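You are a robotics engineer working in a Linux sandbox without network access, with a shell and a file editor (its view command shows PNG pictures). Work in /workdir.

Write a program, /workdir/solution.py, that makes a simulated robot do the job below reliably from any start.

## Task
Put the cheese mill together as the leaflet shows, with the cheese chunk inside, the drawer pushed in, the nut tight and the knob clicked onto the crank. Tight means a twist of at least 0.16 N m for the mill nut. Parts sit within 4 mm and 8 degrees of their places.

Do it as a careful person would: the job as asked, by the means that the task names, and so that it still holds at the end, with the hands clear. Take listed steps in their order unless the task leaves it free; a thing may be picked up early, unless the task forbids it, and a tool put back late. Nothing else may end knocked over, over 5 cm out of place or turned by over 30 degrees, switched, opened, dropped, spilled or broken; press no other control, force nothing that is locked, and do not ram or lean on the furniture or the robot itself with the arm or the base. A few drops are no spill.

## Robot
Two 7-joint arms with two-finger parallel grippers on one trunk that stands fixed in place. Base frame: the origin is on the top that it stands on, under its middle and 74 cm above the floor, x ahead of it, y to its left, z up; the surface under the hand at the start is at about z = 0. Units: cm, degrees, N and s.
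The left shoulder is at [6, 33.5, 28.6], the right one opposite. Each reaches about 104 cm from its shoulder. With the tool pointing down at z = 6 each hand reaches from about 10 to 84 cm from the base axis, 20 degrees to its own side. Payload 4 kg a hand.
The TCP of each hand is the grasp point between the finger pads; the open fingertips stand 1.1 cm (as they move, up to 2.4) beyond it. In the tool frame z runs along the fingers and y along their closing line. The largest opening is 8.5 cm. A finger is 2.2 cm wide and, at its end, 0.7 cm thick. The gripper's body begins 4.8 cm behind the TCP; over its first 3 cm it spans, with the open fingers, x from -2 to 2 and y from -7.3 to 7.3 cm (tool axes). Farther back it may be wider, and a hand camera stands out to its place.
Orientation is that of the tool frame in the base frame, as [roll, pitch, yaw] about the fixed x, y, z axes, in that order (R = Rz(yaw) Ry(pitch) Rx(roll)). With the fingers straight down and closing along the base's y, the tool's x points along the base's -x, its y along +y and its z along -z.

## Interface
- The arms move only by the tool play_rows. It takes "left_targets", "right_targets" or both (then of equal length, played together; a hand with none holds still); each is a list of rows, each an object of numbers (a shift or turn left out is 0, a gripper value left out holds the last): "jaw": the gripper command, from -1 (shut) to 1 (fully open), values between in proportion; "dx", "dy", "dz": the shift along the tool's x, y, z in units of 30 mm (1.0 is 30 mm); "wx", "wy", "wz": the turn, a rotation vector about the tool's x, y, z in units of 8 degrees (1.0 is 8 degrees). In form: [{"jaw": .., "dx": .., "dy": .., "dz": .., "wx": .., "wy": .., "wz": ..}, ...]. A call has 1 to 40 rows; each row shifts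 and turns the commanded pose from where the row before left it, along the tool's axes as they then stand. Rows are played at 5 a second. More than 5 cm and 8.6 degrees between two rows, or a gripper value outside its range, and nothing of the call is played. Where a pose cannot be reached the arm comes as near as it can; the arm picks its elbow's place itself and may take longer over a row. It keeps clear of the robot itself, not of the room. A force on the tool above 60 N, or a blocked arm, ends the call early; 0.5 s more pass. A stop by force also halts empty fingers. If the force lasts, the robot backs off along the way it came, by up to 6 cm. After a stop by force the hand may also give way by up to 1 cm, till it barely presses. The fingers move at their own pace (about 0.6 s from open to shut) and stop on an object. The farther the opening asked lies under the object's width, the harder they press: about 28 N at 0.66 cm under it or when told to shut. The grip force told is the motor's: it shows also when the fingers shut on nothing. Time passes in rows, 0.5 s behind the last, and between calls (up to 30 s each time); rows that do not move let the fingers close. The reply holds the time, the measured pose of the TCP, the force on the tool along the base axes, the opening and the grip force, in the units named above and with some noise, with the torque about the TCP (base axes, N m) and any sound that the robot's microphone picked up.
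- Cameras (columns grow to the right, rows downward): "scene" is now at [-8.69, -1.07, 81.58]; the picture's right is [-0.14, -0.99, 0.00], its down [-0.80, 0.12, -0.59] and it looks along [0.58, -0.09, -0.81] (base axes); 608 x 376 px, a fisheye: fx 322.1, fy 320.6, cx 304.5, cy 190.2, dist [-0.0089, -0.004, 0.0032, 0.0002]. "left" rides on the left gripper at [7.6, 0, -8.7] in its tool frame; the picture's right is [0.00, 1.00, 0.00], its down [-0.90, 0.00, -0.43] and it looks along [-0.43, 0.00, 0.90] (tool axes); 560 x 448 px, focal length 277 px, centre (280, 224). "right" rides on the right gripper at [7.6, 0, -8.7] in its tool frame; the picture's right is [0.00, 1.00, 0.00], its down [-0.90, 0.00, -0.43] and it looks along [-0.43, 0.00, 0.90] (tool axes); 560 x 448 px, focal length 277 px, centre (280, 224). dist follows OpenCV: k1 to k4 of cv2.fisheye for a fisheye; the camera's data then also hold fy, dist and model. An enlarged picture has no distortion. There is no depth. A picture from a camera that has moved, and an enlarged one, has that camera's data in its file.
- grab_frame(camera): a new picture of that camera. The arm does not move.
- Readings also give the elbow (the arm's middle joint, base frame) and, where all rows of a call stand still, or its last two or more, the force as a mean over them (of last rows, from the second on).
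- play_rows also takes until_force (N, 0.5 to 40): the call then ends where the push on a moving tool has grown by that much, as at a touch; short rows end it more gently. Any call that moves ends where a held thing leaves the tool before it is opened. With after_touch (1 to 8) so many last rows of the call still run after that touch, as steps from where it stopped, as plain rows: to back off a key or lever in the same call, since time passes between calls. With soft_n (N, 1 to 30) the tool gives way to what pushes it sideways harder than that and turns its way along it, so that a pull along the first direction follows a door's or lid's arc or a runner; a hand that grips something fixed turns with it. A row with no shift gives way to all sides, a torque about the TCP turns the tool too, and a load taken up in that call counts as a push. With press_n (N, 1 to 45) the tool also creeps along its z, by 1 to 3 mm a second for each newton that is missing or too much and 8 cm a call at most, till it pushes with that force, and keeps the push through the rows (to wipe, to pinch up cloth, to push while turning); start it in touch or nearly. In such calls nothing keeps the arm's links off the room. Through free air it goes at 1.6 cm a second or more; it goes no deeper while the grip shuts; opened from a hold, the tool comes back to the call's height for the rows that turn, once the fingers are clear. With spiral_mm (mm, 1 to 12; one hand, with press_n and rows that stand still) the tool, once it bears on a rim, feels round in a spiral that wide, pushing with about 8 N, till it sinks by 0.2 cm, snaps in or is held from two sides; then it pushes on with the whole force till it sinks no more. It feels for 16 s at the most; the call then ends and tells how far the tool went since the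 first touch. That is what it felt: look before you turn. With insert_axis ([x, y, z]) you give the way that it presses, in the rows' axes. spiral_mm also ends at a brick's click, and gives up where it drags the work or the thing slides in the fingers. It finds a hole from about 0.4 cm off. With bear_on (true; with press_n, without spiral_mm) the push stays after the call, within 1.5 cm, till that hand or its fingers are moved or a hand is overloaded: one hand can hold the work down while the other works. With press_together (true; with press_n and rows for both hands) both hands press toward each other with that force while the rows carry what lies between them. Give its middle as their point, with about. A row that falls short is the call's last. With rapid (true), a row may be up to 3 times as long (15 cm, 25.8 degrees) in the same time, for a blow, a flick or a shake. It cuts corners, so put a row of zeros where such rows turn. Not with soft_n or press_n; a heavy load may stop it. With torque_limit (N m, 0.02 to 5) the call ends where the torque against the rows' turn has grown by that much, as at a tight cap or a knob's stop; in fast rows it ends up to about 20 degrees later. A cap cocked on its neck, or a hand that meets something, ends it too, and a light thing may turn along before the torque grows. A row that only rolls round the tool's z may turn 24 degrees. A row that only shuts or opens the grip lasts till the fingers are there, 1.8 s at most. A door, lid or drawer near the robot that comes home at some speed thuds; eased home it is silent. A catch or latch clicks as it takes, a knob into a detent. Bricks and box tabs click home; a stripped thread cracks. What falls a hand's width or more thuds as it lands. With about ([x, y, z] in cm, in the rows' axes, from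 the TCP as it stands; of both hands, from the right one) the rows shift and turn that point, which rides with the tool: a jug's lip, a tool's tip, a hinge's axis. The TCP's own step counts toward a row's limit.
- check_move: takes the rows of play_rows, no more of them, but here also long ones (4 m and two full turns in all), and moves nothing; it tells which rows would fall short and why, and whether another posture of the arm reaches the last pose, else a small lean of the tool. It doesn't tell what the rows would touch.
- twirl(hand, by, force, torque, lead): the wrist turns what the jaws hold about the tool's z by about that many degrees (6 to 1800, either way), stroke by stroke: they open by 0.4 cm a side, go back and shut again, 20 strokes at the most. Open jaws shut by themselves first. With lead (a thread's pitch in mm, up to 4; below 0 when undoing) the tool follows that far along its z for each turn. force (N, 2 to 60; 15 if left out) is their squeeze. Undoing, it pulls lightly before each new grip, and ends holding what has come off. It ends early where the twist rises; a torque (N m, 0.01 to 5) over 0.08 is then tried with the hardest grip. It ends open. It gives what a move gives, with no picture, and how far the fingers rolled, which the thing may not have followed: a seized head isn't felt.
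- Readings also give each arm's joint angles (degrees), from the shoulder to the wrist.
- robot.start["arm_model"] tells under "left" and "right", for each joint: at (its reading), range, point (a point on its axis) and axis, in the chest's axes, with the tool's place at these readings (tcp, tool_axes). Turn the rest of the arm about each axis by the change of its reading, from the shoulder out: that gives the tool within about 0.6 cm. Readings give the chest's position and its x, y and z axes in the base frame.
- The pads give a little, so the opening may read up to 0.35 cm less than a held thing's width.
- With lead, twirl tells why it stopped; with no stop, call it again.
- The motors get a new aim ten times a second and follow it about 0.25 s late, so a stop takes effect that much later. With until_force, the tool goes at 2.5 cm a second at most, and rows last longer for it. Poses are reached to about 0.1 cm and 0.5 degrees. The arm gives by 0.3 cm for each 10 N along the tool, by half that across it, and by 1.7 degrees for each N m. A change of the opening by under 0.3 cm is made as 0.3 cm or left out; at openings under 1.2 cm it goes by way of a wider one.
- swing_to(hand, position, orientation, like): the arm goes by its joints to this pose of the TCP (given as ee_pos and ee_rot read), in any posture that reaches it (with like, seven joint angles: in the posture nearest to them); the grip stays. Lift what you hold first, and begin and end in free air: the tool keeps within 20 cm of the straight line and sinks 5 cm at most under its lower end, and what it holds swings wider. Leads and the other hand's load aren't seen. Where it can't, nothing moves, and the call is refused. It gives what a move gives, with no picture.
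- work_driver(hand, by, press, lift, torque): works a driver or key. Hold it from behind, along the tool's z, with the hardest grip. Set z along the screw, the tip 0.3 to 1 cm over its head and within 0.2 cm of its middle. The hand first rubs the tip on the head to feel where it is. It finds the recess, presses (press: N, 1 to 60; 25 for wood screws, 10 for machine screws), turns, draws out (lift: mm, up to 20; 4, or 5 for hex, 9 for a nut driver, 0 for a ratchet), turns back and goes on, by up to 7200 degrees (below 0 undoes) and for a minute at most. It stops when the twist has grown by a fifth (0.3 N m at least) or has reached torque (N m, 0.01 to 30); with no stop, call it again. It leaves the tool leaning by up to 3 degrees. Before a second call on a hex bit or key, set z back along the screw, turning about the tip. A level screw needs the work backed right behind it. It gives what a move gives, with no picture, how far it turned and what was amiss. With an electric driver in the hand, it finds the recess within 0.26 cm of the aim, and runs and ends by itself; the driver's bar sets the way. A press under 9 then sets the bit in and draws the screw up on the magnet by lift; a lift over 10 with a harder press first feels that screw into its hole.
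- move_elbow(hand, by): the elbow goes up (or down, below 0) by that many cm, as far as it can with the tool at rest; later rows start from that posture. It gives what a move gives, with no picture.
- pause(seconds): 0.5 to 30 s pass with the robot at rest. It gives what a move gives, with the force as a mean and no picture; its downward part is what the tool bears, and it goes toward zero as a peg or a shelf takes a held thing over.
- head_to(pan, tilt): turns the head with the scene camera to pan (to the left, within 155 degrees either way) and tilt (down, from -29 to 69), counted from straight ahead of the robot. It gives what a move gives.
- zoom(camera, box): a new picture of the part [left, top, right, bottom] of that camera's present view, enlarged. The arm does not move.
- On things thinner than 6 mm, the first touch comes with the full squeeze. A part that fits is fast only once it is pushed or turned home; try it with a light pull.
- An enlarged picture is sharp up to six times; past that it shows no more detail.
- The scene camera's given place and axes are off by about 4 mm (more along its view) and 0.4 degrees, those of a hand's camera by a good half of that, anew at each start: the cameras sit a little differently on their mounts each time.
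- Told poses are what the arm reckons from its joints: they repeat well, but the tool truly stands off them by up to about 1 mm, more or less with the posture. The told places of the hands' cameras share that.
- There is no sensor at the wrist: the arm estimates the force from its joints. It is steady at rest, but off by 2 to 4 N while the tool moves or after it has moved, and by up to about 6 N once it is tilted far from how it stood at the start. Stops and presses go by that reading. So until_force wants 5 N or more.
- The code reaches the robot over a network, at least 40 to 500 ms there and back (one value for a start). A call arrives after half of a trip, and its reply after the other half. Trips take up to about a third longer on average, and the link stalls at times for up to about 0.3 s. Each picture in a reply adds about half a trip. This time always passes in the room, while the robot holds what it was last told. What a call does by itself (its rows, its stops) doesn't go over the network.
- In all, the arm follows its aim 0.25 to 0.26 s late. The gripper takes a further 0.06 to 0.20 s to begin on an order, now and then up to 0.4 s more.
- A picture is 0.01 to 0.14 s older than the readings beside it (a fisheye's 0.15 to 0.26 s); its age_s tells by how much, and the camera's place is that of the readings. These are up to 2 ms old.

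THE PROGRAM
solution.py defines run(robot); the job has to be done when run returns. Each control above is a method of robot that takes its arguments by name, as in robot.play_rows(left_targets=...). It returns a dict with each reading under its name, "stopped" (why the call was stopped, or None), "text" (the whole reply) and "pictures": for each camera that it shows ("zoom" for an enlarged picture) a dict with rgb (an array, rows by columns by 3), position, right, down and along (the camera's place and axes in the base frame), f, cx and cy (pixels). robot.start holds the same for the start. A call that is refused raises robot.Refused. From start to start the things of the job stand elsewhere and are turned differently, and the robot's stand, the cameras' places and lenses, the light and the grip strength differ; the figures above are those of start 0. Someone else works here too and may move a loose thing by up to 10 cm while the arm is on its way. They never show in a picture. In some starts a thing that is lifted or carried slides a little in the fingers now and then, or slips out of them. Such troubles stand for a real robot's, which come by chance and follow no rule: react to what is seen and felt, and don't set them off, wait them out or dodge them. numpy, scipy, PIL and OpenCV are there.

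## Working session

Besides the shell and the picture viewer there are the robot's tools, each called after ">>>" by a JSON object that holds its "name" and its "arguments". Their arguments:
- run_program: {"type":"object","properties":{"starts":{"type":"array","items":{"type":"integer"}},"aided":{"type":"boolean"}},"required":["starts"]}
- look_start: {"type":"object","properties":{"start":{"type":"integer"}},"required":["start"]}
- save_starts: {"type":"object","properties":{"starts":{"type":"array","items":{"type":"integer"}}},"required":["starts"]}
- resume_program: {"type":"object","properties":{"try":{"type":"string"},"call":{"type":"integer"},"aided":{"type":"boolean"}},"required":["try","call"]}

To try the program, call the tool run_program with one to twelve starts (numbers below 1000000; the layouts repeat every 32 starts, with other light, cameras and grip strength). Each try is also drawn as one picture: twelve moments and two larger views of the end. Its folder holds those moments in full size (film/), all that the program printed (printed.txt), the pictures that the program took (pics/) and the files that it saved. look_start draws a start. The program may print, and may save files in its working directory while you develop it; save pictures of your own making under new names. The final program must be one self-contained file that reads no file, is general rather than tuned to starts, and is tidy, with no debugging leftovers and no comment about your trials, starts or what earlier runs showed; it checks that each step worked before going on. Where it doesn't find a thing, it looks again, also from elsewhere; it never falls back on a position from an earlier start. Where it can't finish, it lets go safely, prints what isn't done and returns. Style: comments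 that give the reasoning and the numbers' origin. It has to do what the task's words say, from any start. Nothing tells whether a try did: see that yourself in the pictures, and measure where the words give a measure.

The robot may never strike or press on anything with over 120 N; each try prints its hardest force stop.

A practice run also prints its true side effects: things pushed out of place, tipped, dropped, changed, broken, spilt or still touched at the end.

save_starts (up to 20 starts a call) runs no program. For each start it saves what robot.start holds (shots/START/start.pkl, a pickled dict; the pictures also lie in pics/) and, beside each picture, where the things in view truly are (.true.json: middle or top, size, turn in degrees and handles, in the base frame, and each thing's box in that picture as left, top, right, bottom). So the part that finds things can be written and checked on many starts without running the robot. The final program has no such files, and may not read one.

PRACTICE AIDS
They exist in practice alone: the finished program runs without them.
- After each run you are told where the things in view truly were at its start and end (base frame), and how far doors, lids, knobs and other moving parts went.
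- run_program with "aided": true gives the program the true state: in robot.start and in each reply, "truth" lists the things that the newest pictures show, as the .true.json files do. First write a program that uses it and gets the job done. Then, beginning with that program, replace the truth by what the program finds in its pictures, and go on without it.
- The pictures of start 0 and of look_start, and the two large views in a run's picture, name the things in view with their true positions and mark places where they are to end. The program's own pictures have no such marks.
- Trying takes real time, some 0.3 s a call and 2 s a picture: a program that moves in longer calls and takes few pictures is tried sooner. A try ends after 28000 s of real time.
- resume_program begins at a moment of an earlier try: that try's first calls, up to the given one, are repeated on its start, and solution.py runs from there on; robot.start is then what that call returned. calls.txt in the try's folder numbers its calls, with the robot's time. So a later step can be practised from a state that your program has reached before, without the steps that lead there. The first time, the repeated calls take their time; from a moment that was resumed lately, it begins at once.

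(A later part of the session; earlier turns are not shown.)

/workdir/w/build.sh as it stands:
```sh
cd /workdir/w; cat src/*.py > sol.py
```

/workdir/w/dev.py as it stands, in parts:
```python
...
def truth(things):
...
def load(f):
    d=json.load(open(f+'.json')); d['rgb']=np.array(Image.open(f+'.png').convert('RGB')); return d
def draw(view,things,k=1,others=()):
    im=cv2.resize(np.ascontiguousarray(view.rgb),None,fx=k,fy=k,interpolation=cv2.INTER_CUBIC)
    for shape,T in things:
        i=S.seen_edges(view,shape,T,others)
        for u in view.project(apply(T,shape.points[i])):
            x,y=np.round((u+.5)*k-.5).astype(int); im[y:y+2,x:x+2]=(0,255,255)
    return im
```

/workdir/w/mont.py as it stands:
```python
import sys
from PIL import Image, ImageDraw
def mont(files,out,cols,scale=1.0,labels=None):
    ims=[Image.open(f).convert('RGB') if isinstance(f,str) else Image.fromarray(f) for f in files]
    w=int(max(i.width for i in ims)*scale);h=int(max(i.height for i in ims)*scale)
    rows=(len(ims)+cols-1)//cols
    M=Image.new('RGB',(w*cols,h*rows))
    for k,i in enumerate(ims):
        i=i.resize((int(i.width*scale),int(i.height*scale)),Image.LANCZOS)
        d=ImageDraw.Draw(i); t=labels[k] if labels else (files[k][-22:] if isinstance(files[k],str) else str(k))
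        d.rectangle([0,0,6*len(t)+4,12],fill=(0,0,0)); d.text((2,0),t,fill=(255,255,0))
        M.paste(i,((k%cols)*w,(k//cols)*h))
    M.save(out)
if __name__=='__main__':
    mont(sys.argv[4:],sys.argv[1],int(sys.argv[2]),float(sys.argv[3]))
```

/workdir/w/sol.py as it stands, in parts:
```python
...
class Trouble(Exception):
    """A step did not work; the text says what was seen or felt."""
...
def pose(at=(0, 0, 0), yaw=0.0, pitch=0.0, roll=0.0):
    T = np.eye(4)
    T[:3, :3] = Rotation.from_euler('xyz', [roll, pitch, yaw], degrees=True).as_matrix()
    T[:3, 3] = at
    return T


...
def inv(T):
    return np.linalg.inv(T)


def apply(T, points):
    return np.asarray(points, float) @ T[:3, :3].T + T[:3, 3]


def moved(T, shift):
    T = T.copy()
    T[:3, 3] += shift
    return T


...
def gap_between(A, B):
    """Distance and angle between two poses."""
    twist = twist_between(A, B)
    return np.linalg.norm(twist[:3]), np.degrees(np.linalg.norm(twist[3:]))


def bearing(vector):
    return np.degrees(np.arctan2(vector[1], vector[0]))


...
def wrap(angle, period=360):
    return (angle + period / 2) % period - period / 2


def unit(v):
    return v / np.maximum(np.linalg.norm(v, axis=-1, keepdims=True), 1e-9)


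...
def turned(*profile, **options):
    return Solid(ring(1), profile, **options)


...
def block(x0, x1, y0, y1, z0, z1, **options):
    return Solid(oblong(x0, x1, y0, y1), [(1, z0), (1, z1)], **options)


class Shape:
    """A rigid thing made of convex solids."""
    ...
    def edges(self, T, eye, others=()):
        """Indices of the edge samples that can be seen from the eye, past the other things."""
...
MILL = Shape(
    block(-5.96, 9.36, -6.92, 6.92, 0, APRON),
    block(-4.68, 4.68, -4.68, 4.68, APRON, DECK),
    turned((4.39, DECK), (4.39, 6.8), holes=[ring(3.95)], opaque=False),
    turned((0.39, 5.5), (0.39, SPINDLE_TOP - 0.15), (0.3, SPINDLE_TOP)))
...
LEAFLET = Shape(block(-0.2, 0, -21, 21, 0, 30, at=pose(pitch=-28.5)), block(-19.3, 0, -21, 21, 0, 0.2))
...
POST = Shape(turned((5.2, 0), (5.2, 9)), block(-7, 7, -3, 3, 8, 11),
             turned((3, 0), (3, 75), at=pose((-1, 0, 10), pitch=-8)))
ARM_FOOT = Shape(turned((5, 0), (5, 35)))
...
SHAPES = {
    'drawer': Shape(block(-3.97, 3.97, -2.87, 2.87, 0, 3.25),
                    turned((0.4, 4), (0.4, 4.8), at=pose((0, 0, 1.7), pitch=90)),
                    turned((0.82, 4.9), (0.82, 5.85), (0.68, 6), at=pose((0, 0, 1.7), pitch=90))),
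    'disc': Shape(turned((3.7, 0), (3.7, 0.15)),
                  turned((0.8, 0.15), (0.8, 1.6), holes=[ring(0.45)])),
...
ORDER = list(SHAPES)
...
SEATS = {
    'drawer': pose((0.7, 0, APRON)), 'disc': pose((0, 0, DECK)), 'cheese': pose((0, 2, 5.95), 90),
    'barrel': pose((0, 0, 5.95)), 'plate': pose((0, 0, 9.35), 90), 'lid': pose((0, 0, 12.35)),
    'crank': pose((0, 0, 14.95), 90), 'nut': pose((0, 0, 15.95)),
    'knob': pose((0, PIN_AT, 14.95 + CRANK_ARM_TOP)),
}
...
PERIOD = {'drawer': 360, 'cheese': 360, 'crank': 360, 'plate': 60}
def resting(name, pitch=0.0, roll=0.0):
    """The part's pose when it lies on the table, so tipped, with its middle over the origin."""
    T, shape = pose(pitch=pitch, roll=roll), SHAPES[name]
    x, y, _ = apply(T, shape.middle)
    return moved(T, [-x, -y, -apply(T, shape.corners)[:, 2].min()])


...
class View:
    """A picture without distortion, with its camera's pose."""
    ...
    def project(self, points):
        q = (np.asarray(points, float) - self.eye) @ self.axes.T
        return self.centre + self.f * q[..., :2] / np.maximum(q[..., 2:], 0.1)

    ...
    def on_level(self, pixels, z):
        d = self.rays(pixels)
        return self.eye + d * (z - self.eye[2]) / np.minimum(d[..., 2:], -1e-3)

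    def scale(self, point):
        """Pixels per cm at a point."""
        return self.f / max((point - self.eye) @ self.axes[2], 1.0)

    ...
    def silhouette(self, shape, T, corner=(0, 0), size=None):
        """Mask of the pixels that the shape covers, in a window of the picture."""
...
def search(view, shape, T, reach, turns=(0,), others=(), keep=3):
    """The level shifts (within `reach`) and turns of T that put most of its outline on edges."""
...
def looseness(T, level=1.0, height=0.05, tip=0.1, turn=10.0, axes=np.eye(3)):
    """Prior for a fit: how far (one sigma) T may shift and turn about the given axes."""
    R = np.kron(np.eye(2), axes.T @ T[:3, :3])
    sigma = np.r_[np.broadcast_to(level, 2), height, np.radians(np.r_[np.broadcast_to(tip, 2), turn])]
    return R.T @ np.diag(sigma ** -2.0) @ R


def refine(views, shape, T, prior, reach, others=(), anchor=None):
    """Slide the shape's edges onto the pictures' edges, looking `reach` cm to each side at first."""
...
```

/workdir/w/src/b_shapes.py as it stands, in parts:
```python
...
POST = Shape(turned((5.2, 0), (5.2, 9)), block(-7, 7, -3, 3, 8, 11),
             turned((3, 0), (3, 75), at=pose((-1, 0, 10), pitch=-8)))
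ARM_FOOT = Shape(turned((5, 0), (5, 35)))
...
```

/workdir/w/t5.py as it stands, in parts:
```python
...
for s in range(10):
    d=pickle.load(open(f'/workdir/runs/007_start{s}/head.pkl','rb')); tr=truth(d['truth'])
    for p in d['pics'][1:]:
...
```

```bash
cd /workdir
cat > w/src/d_find.py <<'E'
# ---------------------------------------------------------------------- finding the things

# Colours as ranges of log(red / green), log(blue / green) and log(green), each less the
# table's value in the same picture, which takes out the light and the camera's colour cast.
STEEL = ((0.08, 0.27), (0.07, 0.35), (-0.6, 2))
BLACK = ((0.05, 0.27), (0.06, 0.35), (-3, -0.45))
BROWN = ((0.22, 0.62), (-0.25, 0.2), (-3, -0.2))
BRASS = ((0.1, 0.55), (-1.5, -0.3), (-1.2, 2))
PALE = ((0.1, 0.45), (-0.5, 0.05), (-0.8, 2))
RED = ((0.6, 3), (-0.4, 0.5), (-3, 2))
PINK = ((0.35, 3), (0.05, 0.5), (-0.6, 2))
GLASS = ((-0.08, 0.09), (0.06, 0.2), (-1, 1))
WOOD = ((0.2, 0.65), (-0.6, -0.05), (-1.2, 1))
PAPER = ((0.09, 0.35), (-0.05, 0.3), (-0.25, 2))
COLOURS = {'drawer': [BROWN, BRASS], 'disc': [STEEL], 'cheese': [PALE], 'barrel': [GLASS],
           'plate': [BLACK], 'lid': [RED, PINK], 'crank': [STEEL], 'nut': [BRASS, PALE],
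           'knob': [BROWN], 'mill': [WOOD, STEEL], 'leaflet': [PAPER, PALE]}


def log_colours(rgb):
    L = np.log(cv2.GaussianBlur(rgb.astype(np.float32), (0, 0), 0.7) + 6)
    return np.stack([L[..., 0] - L[..., 1], L[..., 2] - L[..., 1], L[..., 1]], -1)


def table_mask(colours):
    """The table is the only large green surface; a colour cast trades red for blue, so the
    sum of the two ratios tells green under any light."""
    smooth = cv2.blur(colours, (5, 5))
    green = (smooth[..., 0] + smooth[..., 1] < -0.2) & (smooth[..., 0] < 0.0) & (smooth[..., 2] > 3.8)
    return cv2.morphologyEx(green.astype(np.uint8), cv2.MORPH_OPEN, np.ones((7, 7))) > 0


class Table:
    """The table's top as a rectangle."""

    def __init__(self, views):
        points = []
        for view in views:
            mask = table_mask(log_colours(view.rgb))
            _, labels, stats, _ = cv2.connectedComponentsWithStats(mask.astype(np.uint8))
            large = np.flatnonzero(stats[1:, cv2.CC_STAT_AREA] > 0.01 * mask.size) + 1
            v, u = np.nonzero(np.isin(labels, large))
            points.append(view.on_level(np.c_[u, v][::7], 0)[:, :2])
        points = np.vstack(points).astype(np.float32)
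        if len(points) < 500:
            raise Trouble('the table is not in view')
        (x, y), size, angle = cv2.minAreaRect(points)
        self.pose, self.half = pose((x, y, 0), angle), np.array(size) / 2

    def margin(self, point):
        """How far inside the edge a point lies."""
        return (self.half - np.abs(apply(inv(self.pose), point)[..., :2])).min(-1)

    def wall_behind(self, leaflet):
        """The wall runs along the table's edge at the leaflet's back."""
        sides = [self.pose @ pose(yaw=90 * k) @ pose((self.half[k % 2], 0, 0)) for k in range(4)]
        return Shape(block(0, 20, -150, 150, -5, 150)), min(sides, key=lambda T: T[:3, 0] @ leaflet[:3, 0])


class Finder:
    """Looks for things in a wide picture: by colour, then by outline, then by edges."""

    def __init__(self, view, table, known=()):
        self.view, self.table, self.known = view, table, list(known)
        self.colours = log_colours(view.rgb)
        green = table_mask(self.colours)
        if green.mean() > 0.01:
            self.colours -= np.median(self.colours[green], 0)
        self.green = green.astype(np.float32)
        covered = np.zeros(green.shape, np.uint8)
        for shape, T in view.blockers + self.known:
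            covered |= view.silhouette(shape, T)
        self.free = 1 - covered.astype(np.float32)

    def likeness(self, name, pixels):
        colours = self.colours
        if name == 'barrel':
            # The glass shifts the table's colour less than shade does: compare with what is near.
            near = cv2.GaussianBlur(colours * self.green[..., None], (0, 0), pixels)
            near /= cv2.GaussianBlur(self.green, (0, 0), pixels)[..., None] + 1e-3
            colours = cv2.blur(colours - near, (3, 3))
        ranges = np.array(COLOURS[name], np.float32)[:, None, None]
        outside = np.maximum(ranges[..., 0] - colours, colours - ranges[..., 1]) / [0.05, 0.05, 0.2]
        return (1 - outside.max(-1).clip(0, 1)).max(0).astype(np.float32) * self.free

    def seeds(self, like, pixels, count):
        """The places where the colour stands out most from its surroundings, at the thing's size."""
        response = cv2.GaussianBlur(like, (0, 0), pixels / 2.5) - cv2.GaussianBlur(like, (0, 0), pixels)
        size = 2 * int(pixels / 2) + 3
        v, u = np.nonzero((response >= cv2.dilate(response, np.ones((size, size)))) & (response > 0.02))
        uv = np.c_[u, v][np.argsort(-response[v, u])]
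        return uv[self.table.margin(self.view.on_level(uv, 0)) > -pixels / 6][:count]

    def match(self, like, shape, T):
        """Shift T to where the colour fills its silhouette and stops at its rim."""
        middle = apply(T, shape.middle)
        centre, reach = self.view.project(middle), shape.radius * self.view.scale(middle)
        corner = np.round(centre - 2 * reach - 6).astype(int)
        side, edge = int(4 * reach + 12), int(0.6 * reach)
        if side > 3 * self.view.size.max():
            return -1.0, T
        shrink = min(1.0, 100 / side)
        M = np.array([[shrink, 0, -corner[0] * shrink], [0, shrink, -corner[1] * shrink]])
        size = (int(side * shrink),) * 2
        colour, free = (cv2.warpAffine(a, M, size) for a in (like, self.free))
        inner = self.view.silhouette(shape, T, corner + edge, (side - 2 * edge,) * 2)
        inner = cv2.resize(inner, None, fx=shrink, fy=shrink, interpolation=cv2.INTER_NEAREST)
        rim = cv2.dilate(inner, np.ones((9, 9))) - cv2.dilate(inner, np.ones((3, 3)))
        if not rim.any():
            return -1.0, T

        def mean(mask):
            total, shown = (cv2.matchTemplate(a, mask.astype(np.float32), cv2.TM_CCORR)
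                            for a in (colour, free))
            return total / np.maximum(shown, 0.7 * mask.sum())

        _, score, _, at = cv2.minMaxLoc(mean(inner) - 0.7 * mean(rim))
        spot = self.view.on_level(centre + np.array(at) / shrink - edge, middle[2])
        return score, moved(T, spot - middle)

    def find(self, name, shape, rests, count=6):
        """Likely places of a thing as (score, pose), the best first. 1 is a perfect score."""
        view = self.view
        pixels = shape.radius * view.scale(view.on_level(view.size / 2, 0))
        like = self.likeness(name, pixels)
        found = []
        for seed, (rest, period) in itertools.product(self.seeds(like, pixels, count), rests):
            middle = apply(rest, shape.middle)
            at = view.on_level(seed, middle[2]) - [0, 0, middle[2]]
            tries = [self.match(like, shape, pose(at, yaw) @ moved(rest, -middle * [1, 1, 0]))
                     for yaw in np.arange(0, max(period, 1), 12)]
            tries.sort(key=lambda t: -t[0])
            other_way = [t for t in tries if gap_between(t[1], tries[0][1])[1] > 120]
            for _, T in tries[:1] + other_way[:1]:
                score, T = self.match(like, shape, T)
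                if score < (0.15 if name == 'barrel' else 0.3):
                    continue
                turns = (-6, 0, 6) if period else (0,)
                T = search(view, shape, T, max(0.15 * shape.radius, 0.4), turns, self.known, keep=1)[0]
                fit = refine([view], shape, T, looseness(T), max(0.3, shape.radius / 20), self.known)
                if fit.seen > 0.35 and self.table.margin(apply(fit.pose, shape.middle)) > 0:
                    weight = 0.15 if name == 'barrel' else 0.5
                    found.append((score ** weight * fit.support, fit.pose))
        return sorted(found, key=lambda f: -f[0])


def usual_rest(name):
    """How the parts are laid out: as they go into the mill, but for the knob, which lies on
    its head with its neck 5 degrees up."""
    return (resting(name, pitch=95), 360) if name == 'knob' else (resting(name), PERIOD.get(name, 0))


E
sh w/build.sh; cat > w/t6.py <<'E'
from dev import *
ims=[]
def link(a,b,r):
    z=unit(b-a); x=unit(np.cross(z,[.3,.5,.81])); T=np.eye(4); T[:3,:3]=np.c_[x,np.cross(z,x),z]; T[:3,3]=a
    return Shape(turned((r,-r*.7),(r,np.linalg.norm(b-a)+r*.7))),T
B=[(POST,np.eye(4))]+[(ARM_FOOT,pose((6,y,0))) for y in (33,-33)]+[link(np.array([6,33.5*s,28.6]),np.array([-12,36*s,66.7]),5) for s in (1,-1)]
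for s in range(10):
    t0=time.time()
    d=pickle.load(open(f'/workdir/runs/007_start{s}/head.pkl','rb')); tr=truth(d['truth'])
    V=[View(p,blockers=B) for p in d['pics'][1:]]; tab=Table(V)
    print(s,'table',tab.pose[:2,3],round(bearing(tab.pose[:,0])),tab.half)
    F=[Finder(v,tab) for v in V]; known=[]
    for n,sh in (('leaflet',LEAFLET),('mill',MILL)):
        c=sorted(sum((f.find(n,sh,[(np.eye(4),360)],3) for f in F),[]),key=lambda f:-f[0])
        print('  ',n,[(round(float(a),2),*np.round(T[:2,3],1).tolist(),round(bearing(T[:,0]))) for a,T in c[:4]]); known.append((sh,c[0][1]))
    F=[Finder(v,tab,known) for v in V]; line=''; th=list(known)
    for n in ORDER:
        c=sorted(sum((f.find(n,SHAPES[n],[usual_rest(n)]) for f in F),[]),key=lambda f:-f[0])
        if c: th.append((SHAPES[n],c[0][1]))
        if n not in tr: line+=f' {n}:none({c[0][0] if c else 0:.2f})'; continue
        near=lambda T:np.linalg.norm(apply(T,SHAPES[n].middle)-apply(tr[n],SHAPES[n].middle))<2
        good=[(a,T) for a,T in c if near(T)]; bad=[a for a,T in c if not near(T)]
        dy=wrap(bearing(good[0][1][:,2 if n=='knob' else 0])-bearing(tr[n][:,2 if n=='knob' else 0]),PERIOD.get(n,360)) if good and n in ('drawer','cheese','crank','knob') else 0
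        line+=f' {n}:{good[0][0] if good else 0:.2f}/{bad[0] if bad else 0:.2f}'+(f'(yaw{dy:.0f})' if abs(dy)>10 else '')
    print('  ',line,round(time.time()-t0,1),'s')
    ims.append(draw(V[2],th))
mont(ims[:3]+ims[7:],'m1.png',3,.8)
E
cd w; python3 t6.py
```

```text
0 table [31.11  0.17] 90 [64.95 40.88]
   leaflet [(0.0, 47.1, -4.6, 168), (0.0, 64.8, -5.4, 0), (0.0, 46.7, -3.7, 168), (0.0, 67.1, -7.8, -12)]
   mill [(0.0, 29.6, 0.0, 0), (0.0, 32.5, 0.1, 180), (0.0, 29.6, 0.4, 0), (0.0, 32.3, 0.3, 180)]
    drawer:0.00/0.00 disc:0.00/0.00 cheese:0.00/0.00 barrel:0.00/0.00 plate:0.00/0.00 lid:0.00/0.00 crank:0.00/0.00 nut:0.00/0.00 knob:0.00/0.00 9.9 s
1 table [32.74  4.52] 90 [65.9  41.82]
   leaflet [(0.0, 64.3, 3.5, 0), (0.0, 61.4, -20.0, -120), (0.0, 52.7, 3.9, 180), (0.0, 72.0, 3.9, 0)]
   mill [(0.0, 34.0, 4.7, 180), (0.0, 31.3, 4.8, 0), (0.0, 31.1, 4.6, 0), (0.0, 33.8, 4.5, 180)]
    drawer:0.00/0.00 disc:0.00/0.00 cheese:0.00/0.00 barrel:0.00/0.00 plate:0.00/0.00 lid:0.00/0.00 crank:0.00/0.00 nut:0.00/0.00 knob:0.00/0.00 10.1 s
2 table [30.98  0.19] 0 [40.89 65.13]
   leaflet [(0.0, 67.8, 9.3, 0), (0.0, 68.9, 9.0, 0), (0.0, 48.0, 9.8, 180), (0.0, 66.8, 9.8, 0)]
   mill [(0.0, 29.5, 0.3, 0), (0.0, 32.3, 0.3, 180), (0.0, 29.5, 0.3, 0), (0.0, 32.2, 0.3, 180)]
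    drawer:0.00/0.00 disc:0.00/0.00 cheese:0.00/0.00(yaw-170) barrel:0.00/0.00 plate:0.00/0.00 lid:0.00/0.00 crank:0.00/0.00 nut:0.00/0.00 knob:0.00/0.00 9.8 s
3 table [ 31.82 -10.35] 0 [40.9  65.01]
   leaflet [(0.0, 61.7, -10.1, 0), (0.0, 42.2, -11.3, 180), (0.0, 62.2, -11.1, 0), (0.0, 42.9, -10.0, 180)]
   mill [(0.0, 29.6, -10.1, 0), (0.0, 32.8, -10.1, 180)]
    drawer:0.00/0.00 disc:0.00/0.00 cheese:0.00/0.00(yaw171) barrel:0.00/0.00 plate:0.00/0.00 lid:0.00/0.00 crank:0.00/0.00 nut:0.00/0.00 knob:0.00/0.00 9.7 s
4 table [31.37 -9.73] 0 [41.1  65.07]
   leaflet [(0.0, 68.4, -8.6, 0), (0.0, 68.8, -8.7, 0), (0.0, 49.5, -7.6, 180), (0.0, 36.0, -21.3, -12)]
   mill [(0.0, 30.1, -9.6, 0), (0.0, 32.9, -9.5, 180), (0.0, 56.9, 8.0, -24), (0.0, 30.0, -9.6, 0)]
    drawer:0.00/0.00 disc:0.00/0.00 cheese:0.00/0.00 barrel:0.00/0.00 plate:0.00/0.00 lid:0.00/0.00 crank:0.00/0.00 nut:0.00/0.00 knob:0.00/0.00 9.6 s
5 table [ 26.98 -15.37] 90 [64.82 40.96]
   leaflet [(0.0, 65.9, -12.3, 0), (0.0, 46.6, -12.3, 180), (0.0, 60.0, -7.5, 120), (0.0, 63.8, -30.2, -96)]
   mill [(0.0, -12.8, -4.3, 96), (0.0, -13.1, -0.9, -84), (0.0, 25.2, -15.8, 0), (0.0, 27.9, -15.7, 180)]
    drawer:0.00/0.00 disc:0.00/0.00 cheese:0.00/0.00 barrel:0.00/0.00 plate:0.00/0.00 lid:0.00/0.00 crank:0.00/0.00 nut:0.00/0.00 knob:0.00/0.00 9.5 s
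6 table [32.83 -0.03] 0 [41.58 65.51]
   leaflet [(0.0, 70.4, -2.0, 0), (0.0, 65.5, 19.6, 108), (0.0, 71.4, 1.2, -72)]
   mill [(0.0, 30.3, -0.0, 0), (0.0, 33.7, -0.1, 180), (0.0, 57.7, 14.3, 0), (0.0, 30.4, 0.4, 0)]
    drawer:0.00/0.00 disc:0.00/0.00 cheese:0.00/0.00(yaw-176) barrel:0.00/0.00 plate:0.00/0.00 lid:0.00/0.00 crank:0.00/0.00 nut:0.00/0.00 knob:0.00/0.00(yaw11) 9.7 s
7 table [31.78  0.42] 0 [41.35 65.52]
   leaflet [(0.0, 71.8, 3.4, 0), (0.0, 51.1, 4.5, 180), (0.0, 70.4, 4.5, 0), (0.0, 41.5, 13.8, 0)]
   mill [(0.0, 30.2, 0.6, 0), (0.0, 32.9, 0.5, 180), (0.0, 30.2, 0.6, 0), (0.0, 32.9, 0.5, 180)]
    drawer:0.00/0.00 disc:0.00/0.00 cheese:0.00/0.00 barrel:0.00/0.00 plate:0.00/0.00 lid:0.00/0.00 crank:0.00/0.00 nut:0.00/0.00 knob:0.00/0.00 10.0 s
8 table [59.63 -1.65] 0 [64.94 41.04]
   leaflet [(0.0, 69.7, -9.4, 36), (0.0, 40.5, -19.0, -156), (0.0, 63.4, -21.6, 84), (0.0, 70.9, -43.6, -108)]
   mill [(0.0, 81.4, -29.6, 168), (0.0, 79.2, -28.9, -36), (0.0, 59.6, -0.8, 0), (0.0, 62.3, -0.8, 180)]
    drawer:0.00/0.00 disc:0.00/0.00 cheese:0.00/0.00 barrel:0.00/0.00 plate:0.00/0.00 lid:0.00/0.00 crank:0.00/0.00 nut:0.00/0.00 knob:0.00/0.00 10.0 s
9 table [60.86 -2.91] 90 [41.41 65.98]
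   leaflet [(0.0, 70.2, -12.3, 24), (0.0, 63.1, -23.0, 84), (0.0, 70.8, -44.1, -108), (0.0, 62.5, -22.5, 84)]
   mill [(0.0, 60.8, -3.5, 96), (0.0, 60.4, -0.1, -84), (0.0, 81.3, -30.4, -132), (0.0, 81.4, -31.7, 96)]
    drawer:0.00/0.00 disc:0.00/0.00 cheese:0.00/0.00 barrel:0.00/0.00 plate:0.00/0.00 lid:0.00/0.00 crank:0.00/0.00 nut:0.00/0.00 knob:0.00/0.00(yaw-10) 9.9 s
```

```bash
cd /workdir; sed -i 's/turned((3, 0), (3, 75), at=pose((-1, 0, 10), pitch=-8)))/turned((2.7, 0), (2.7, 52), at=pose((-1.5, 0, 10), pitch=-11)))/' w/src/b_shapes.py; sh w/build.sh; cd w; python3 t6.py | cut -c1-230
```

```text
0 table [31.11  0.17] 90 [64.95 40.88]
   leaflet [(0.79, 46.7, -4.5, 171), (0.77, 46.7, -4.4, 171), (0.56, 46.7, -4.4, 171), (0.37, 66.1, -4.6, -9)]
   mill [(0.84, 32.3, 0.1, 180), (0.8, 32.3, 0.1, 180), (0.79, 32.3, 0.1, 180), (0.56, 31.6, 0.1, -1)]
    drawer:0.84/0.76 disc:0.92/0.20 cheese:0.97/0.40 barrel:0.66/0.34 plate:0.86/0.00 lid:0.96/0.00 crank:0.94/0.34 nut:0.91/0.57 knob:0.77/0.40 12.2 s
1 table [32.74  4.52] 90 [65.9  41.82]
   leaflet [(0.52, 54.0, 2.9, 180), (0.35, 47.6, 18.3, -1), (0.32, 72.2, 2.6, -1), (0.18, 46.5, 10.0, 5)]
   mill [(0.75, 33.8, 4.6, -180), (0.72, 33.8, 4.6, 180), (0.61, 33.7, 4.6, -179), (0.57, 33.1, 4.5, 0)]
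    drawer:0.72/0.19 disc:0.90/0.20 cheese:0.86/0.62(yaw-178) barrel:0.66/0.18 plate:0.82/0.00 lid:0.87/0.21 crank:0.75/0.49 nut:0.97/0.45 knob:0.79/0.56 13.7 s
2 table [30.98  0.19] 0 [40.89 65.13]
   leaflet [(0.76, 48.5, 9.0, 180), (0.5, 48.6, 9.0, 180), (0.42, 67.7, 8.2, 0), (0.38, 67.7, 8.4, -1)]
   mill [(0.84, 32.2, 0.4, -180), (0.8, 32.2, 0.4, -180), (0.77, 32.2, 0.4, -180), (0.58, 31.6, 0.4, 0)]
    drawer:0.83/0.71 disc:0.88/0.00 cheese:0.95/0.44 barrel:0.70/0.31 plate:0.78/0.00 lid:0.89/0.00 crank:0.80/0.53 nut:0.93/0.53 knob:0.83/0.41 12.5 s
3 table [ 31.82 -10.35] 0 [40.9  65.01]
   leaflet [(0.55, 42.7, -11.2, -176), (0.52, 42.7, -11.2, -176), (0.49, 42.7, -11.2, -176), (0.45, 61.8, -8.9, 4)]
   mill [(0.74, 33.0, -10.2, -180), (0.69, 33.0, -10.2, -180), (0.54, 32.3, -10.2, -1), (0.42, 31.9, -10.3, 0)]
    drawer:0.85/0.00 disc:0.92/0.24 cheese:0.88/0.49 barrel:0.75/0.15 plate:0.84/0.00 lid:0.87/0.00 crank:0.86/0.42 nut:0.88/0.51 knob:0.79/0.42 12.8 s
4 table [31.37 -9.73] 0 [41.1  65.07]
   leaflet [(0.53, 50.2, -7.5, 179), (0.34, 69.5, -7.3, -1), (0.33, 69.4, -5.8, -1), (0.1, 40.0, -25.9, -17)]
   mill [(0.84, 32.5, -9.7, -180), (0.75, 32.6, -9.7, -180), (0.55, 32.0, -9.7, 0), (0.52, 32.0, -9.7, 0)]
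    drawer:0.80/0.65 disc:0.86/0.00 cheese:0.92/0.42 barrel:0.79/0.22 plate:0.79/0.00 lid:0.89/0.00 crank:0.68/0.29 nut:0.98/0.49 knob:0.82/0.43 11.3 s
5 table [ 26.98 -15.37] 90 [64.82 40.96]
   leaflet [(0.78, 46.0, -11.9, 180), (0.78, 46.0, -11.9, 179), (0.6, 46.0, -11.9, 180), (0.45, 65.2, -11.8, 0)]
   mill [(0.83, 28.1, -15.3, 180), (0.78, 28.1, -15.4, 180), (0.77, 28.1, -15.3, -180), (0.53, 27.5, -15.4, -1)]
    drawer:0.86/0.00 disc:0.89/0.22 cheese:0.96/0.49 barrel:0.66/0.15 plate:0.77/0.00 lid:0.88/0.00 crank:0.91/0.47 nut:0.96/0.46 knob:0.79/0.41 12.0 s
6 table [32.83 -0.03] 0 [41.58 65.51]
   leaflet [(0.29, 71.4, -3.7, 2), (0.21, 70.3, 22.9, 101), (0.11, 74.6, 3.7, -78)]
   mill [(0.8, 33.5, 0.1, -180), (0.79, 33.5, 0.0, -180), (0.78, 33.5, 0.0, -180), (0.57, 32.9, 0.0, -1)]
    drawer:0.86/0.00 disc:0.83/0.26 cheese:0.94/0.44(yaw179) barrel:0.74/0.12 plate:0.80/0.00 lid:0.94/0.00 crank:0.83/0.56 nut:0.79/0.46 knob:0.70/0.44 12.6 s
7 table [31.78  0.42] 0 [41.35 65.52]
   leaflet [(0.49, 51.4, 3.9, 180), (0.32, 70.6, 4.7, -1), (0.31, 70.7, 4.9, -1), (0.12, 46.2, 14.1, 0)]
   mill [(0.82, 32.8, 0.2, -180), (0.72, 32.8, 0.2, -180), (0.72, 32.8, 0.2, -180), (0.6, 32.1, 0.2, -1)]
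    drawer:0.65/0.64 disc:0.86/0.40 cheese:0.94/0.45(yaw-178) barrel:0.76/0.22 plate:0.83/0.00 lid:0.87/0.25 crank:0.79/0.44 nut:0.99/0.41 knob:0.80/0.36 12.7 s
8 table [59.63 -1.65] 0 [64.94 41.04]
   leaflet [(0.65, 61.4, -20.8, 87), (0.62, 61.5, -21.0, 87), (0.28, 79.3, -45.7, -109), (0.25, 67.4, -46.7, -114)]
   mill [(0.57, 60.0, -2.6, 0), (0.54, 60.0, -2.6, -180), (0.31, 46.1, -32.1, -3), (0.28, 48.8, -32.3, 177)]
    drawer:0.82/0.00 disc:0.82/0.30 cheese:0.97/0.45(yaw-179) barrel:0.57/0.30 plate:0.83/0.00 lid:0.88/0.18 crank:0.81/0.40 nut:0.90/0.52 knob:0.89/0.46 13.5 s
9 table [60.86 -2.91] 90 [41.41 65.98]
   leaflet [(0.78, 60.6, -22.3, 90), (0.63, 60.6, -22.3, 90), (0.27, 67.2, -46.5, -109), (0.26, 78.9, -46.5, -109)]
   mill [(0.8, 60.6, -3.8, 90), (0.8, 60.6, -3.8, 90), (0.57, 60.6, -3.8, 0), (0.55, 60.6, -3.8, 180)]
    drawer:0.86/0.00 disc:0.88/0.13 cheese:0.92/0.53(yaw179) barrel:0.62/0.30 plate:0.81/0.00 lid:0.90/0.18 crank:0.89/0.32 nut:0.91/0.47 knob:0.72/0.45 13.3 s
```

View /workdir/w/m1.png

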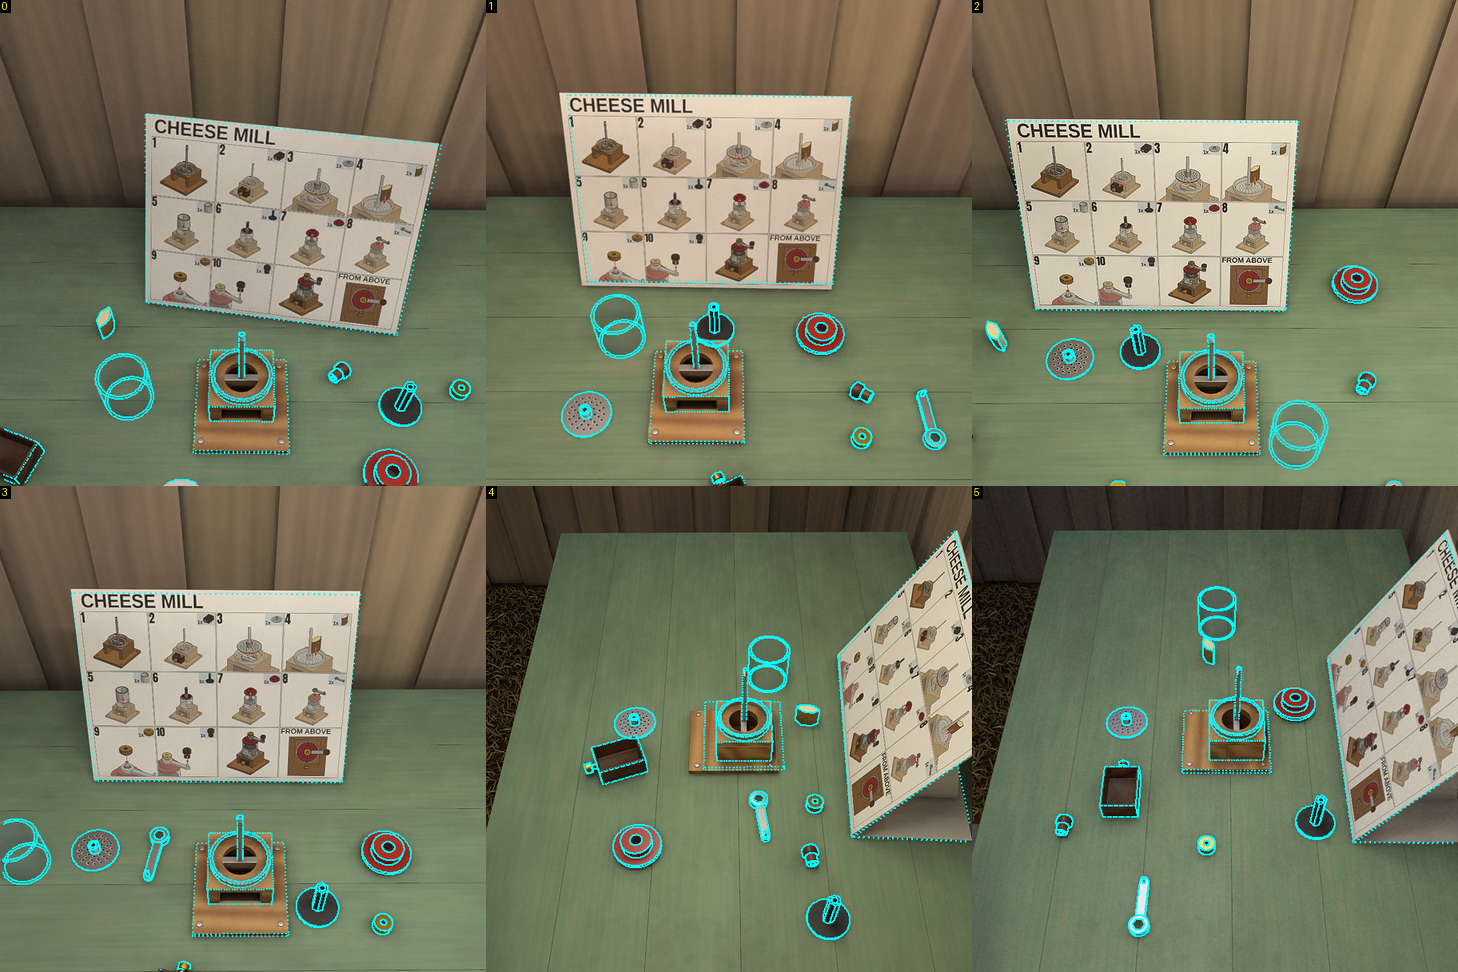

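```bash
cd /workdir && ls -la . w w/src && wc -l w/src/*.py
```

```text
.:
total 40
drwxr-xr-x  7 agent agent 4096 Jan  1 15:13 .
drwxr-xr-x 22 root  root  4096 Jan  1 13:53 ..
drwxr-xr-x  2 agent agent 4096 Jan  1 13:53 pics
drwxr-xr-x 17 agent agent 4096 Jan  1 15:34 runs
drwxr-xr-x 22 agent agent 4096 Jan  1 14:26 shots
-rw-r--r--  1 agent agent  898 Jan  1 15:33 solution.py
drwxr-xr-x  3 agent agent 4096 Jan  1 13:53 start0
drwxr-xr-x  4 agent agent 4096 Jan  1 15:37 w

w:
total 4160
drwxr-xr-x 4 agent agent    4096 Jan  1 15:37 .
drwxr-xr-x 7 agent agent    4096 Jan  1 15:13 ..
drwxr-xr-x 2 agent agent    4096 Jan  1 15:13 __pycache__
-rw-r--r-- 1 agent agent      37 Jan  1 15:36 build.sh
-rw-r--r-- 1 agent agent    1260 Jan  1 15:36 dev.py
-rw-r--r-- 1 agent agent    1421 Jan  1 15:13 kin.py
-rw-r--r-- 1 agent agent 2013248 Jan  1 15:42 m1.png
-rw-r--r-- 1 agent agent 2146429 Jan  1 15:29 m2.png
-rw-r--r-- 1 agent agent    2560 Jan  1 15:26 meas.py
-rw-r--r-- 1 agent agent     809 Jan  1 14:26 mont.py
-rw-r--r-- 1 agent agent   28208 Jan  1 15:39 sol.py
drwxr-xr-x 2 agent agent    4096 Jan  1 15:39 src
-rw-r--r-- 1 agent agent     800 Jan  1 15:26 t1.py
-rw-r--r-- 1 agent agent    3003 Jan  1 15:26 t2.py
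-rw-r--r-- 1 agent agent    3203 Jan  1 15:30 t3.py
-rw-r--r-- 1 agent agent    2098 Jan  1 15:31 t4.py
-rw-r--r-- 1 agent agent    1017 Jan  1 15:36 t5.py
-rw-r--r-- 1 agent agent    1856 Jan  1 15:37 t6.py
-rw-r--r-- 1 agent agent    2477 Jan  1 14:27 x0.py

w/src:
total 44
drwxr-xr-x 2 agent agent 4096 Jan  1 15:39 .
drwxr-xr-x 4 agent agent 4096 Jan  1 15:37 ..
-rw-r--r-- 1 agent agent 2526 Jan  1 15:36 a_head.py
-rw-r--r-- 1 agent agent 8761 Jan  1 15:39 b_shapes.py
-rw-r--r-- 1 agent agent 8979 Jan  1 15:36 c_view.py
-rw-r--r-- 1 agent agent 7942 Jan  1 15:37 d_find.py
   94 w/src/a_head.py
  166 w/src/b_shapes.py
  173 w/src/c_view.py
  152 w/src/d_find.py
  585 total
```

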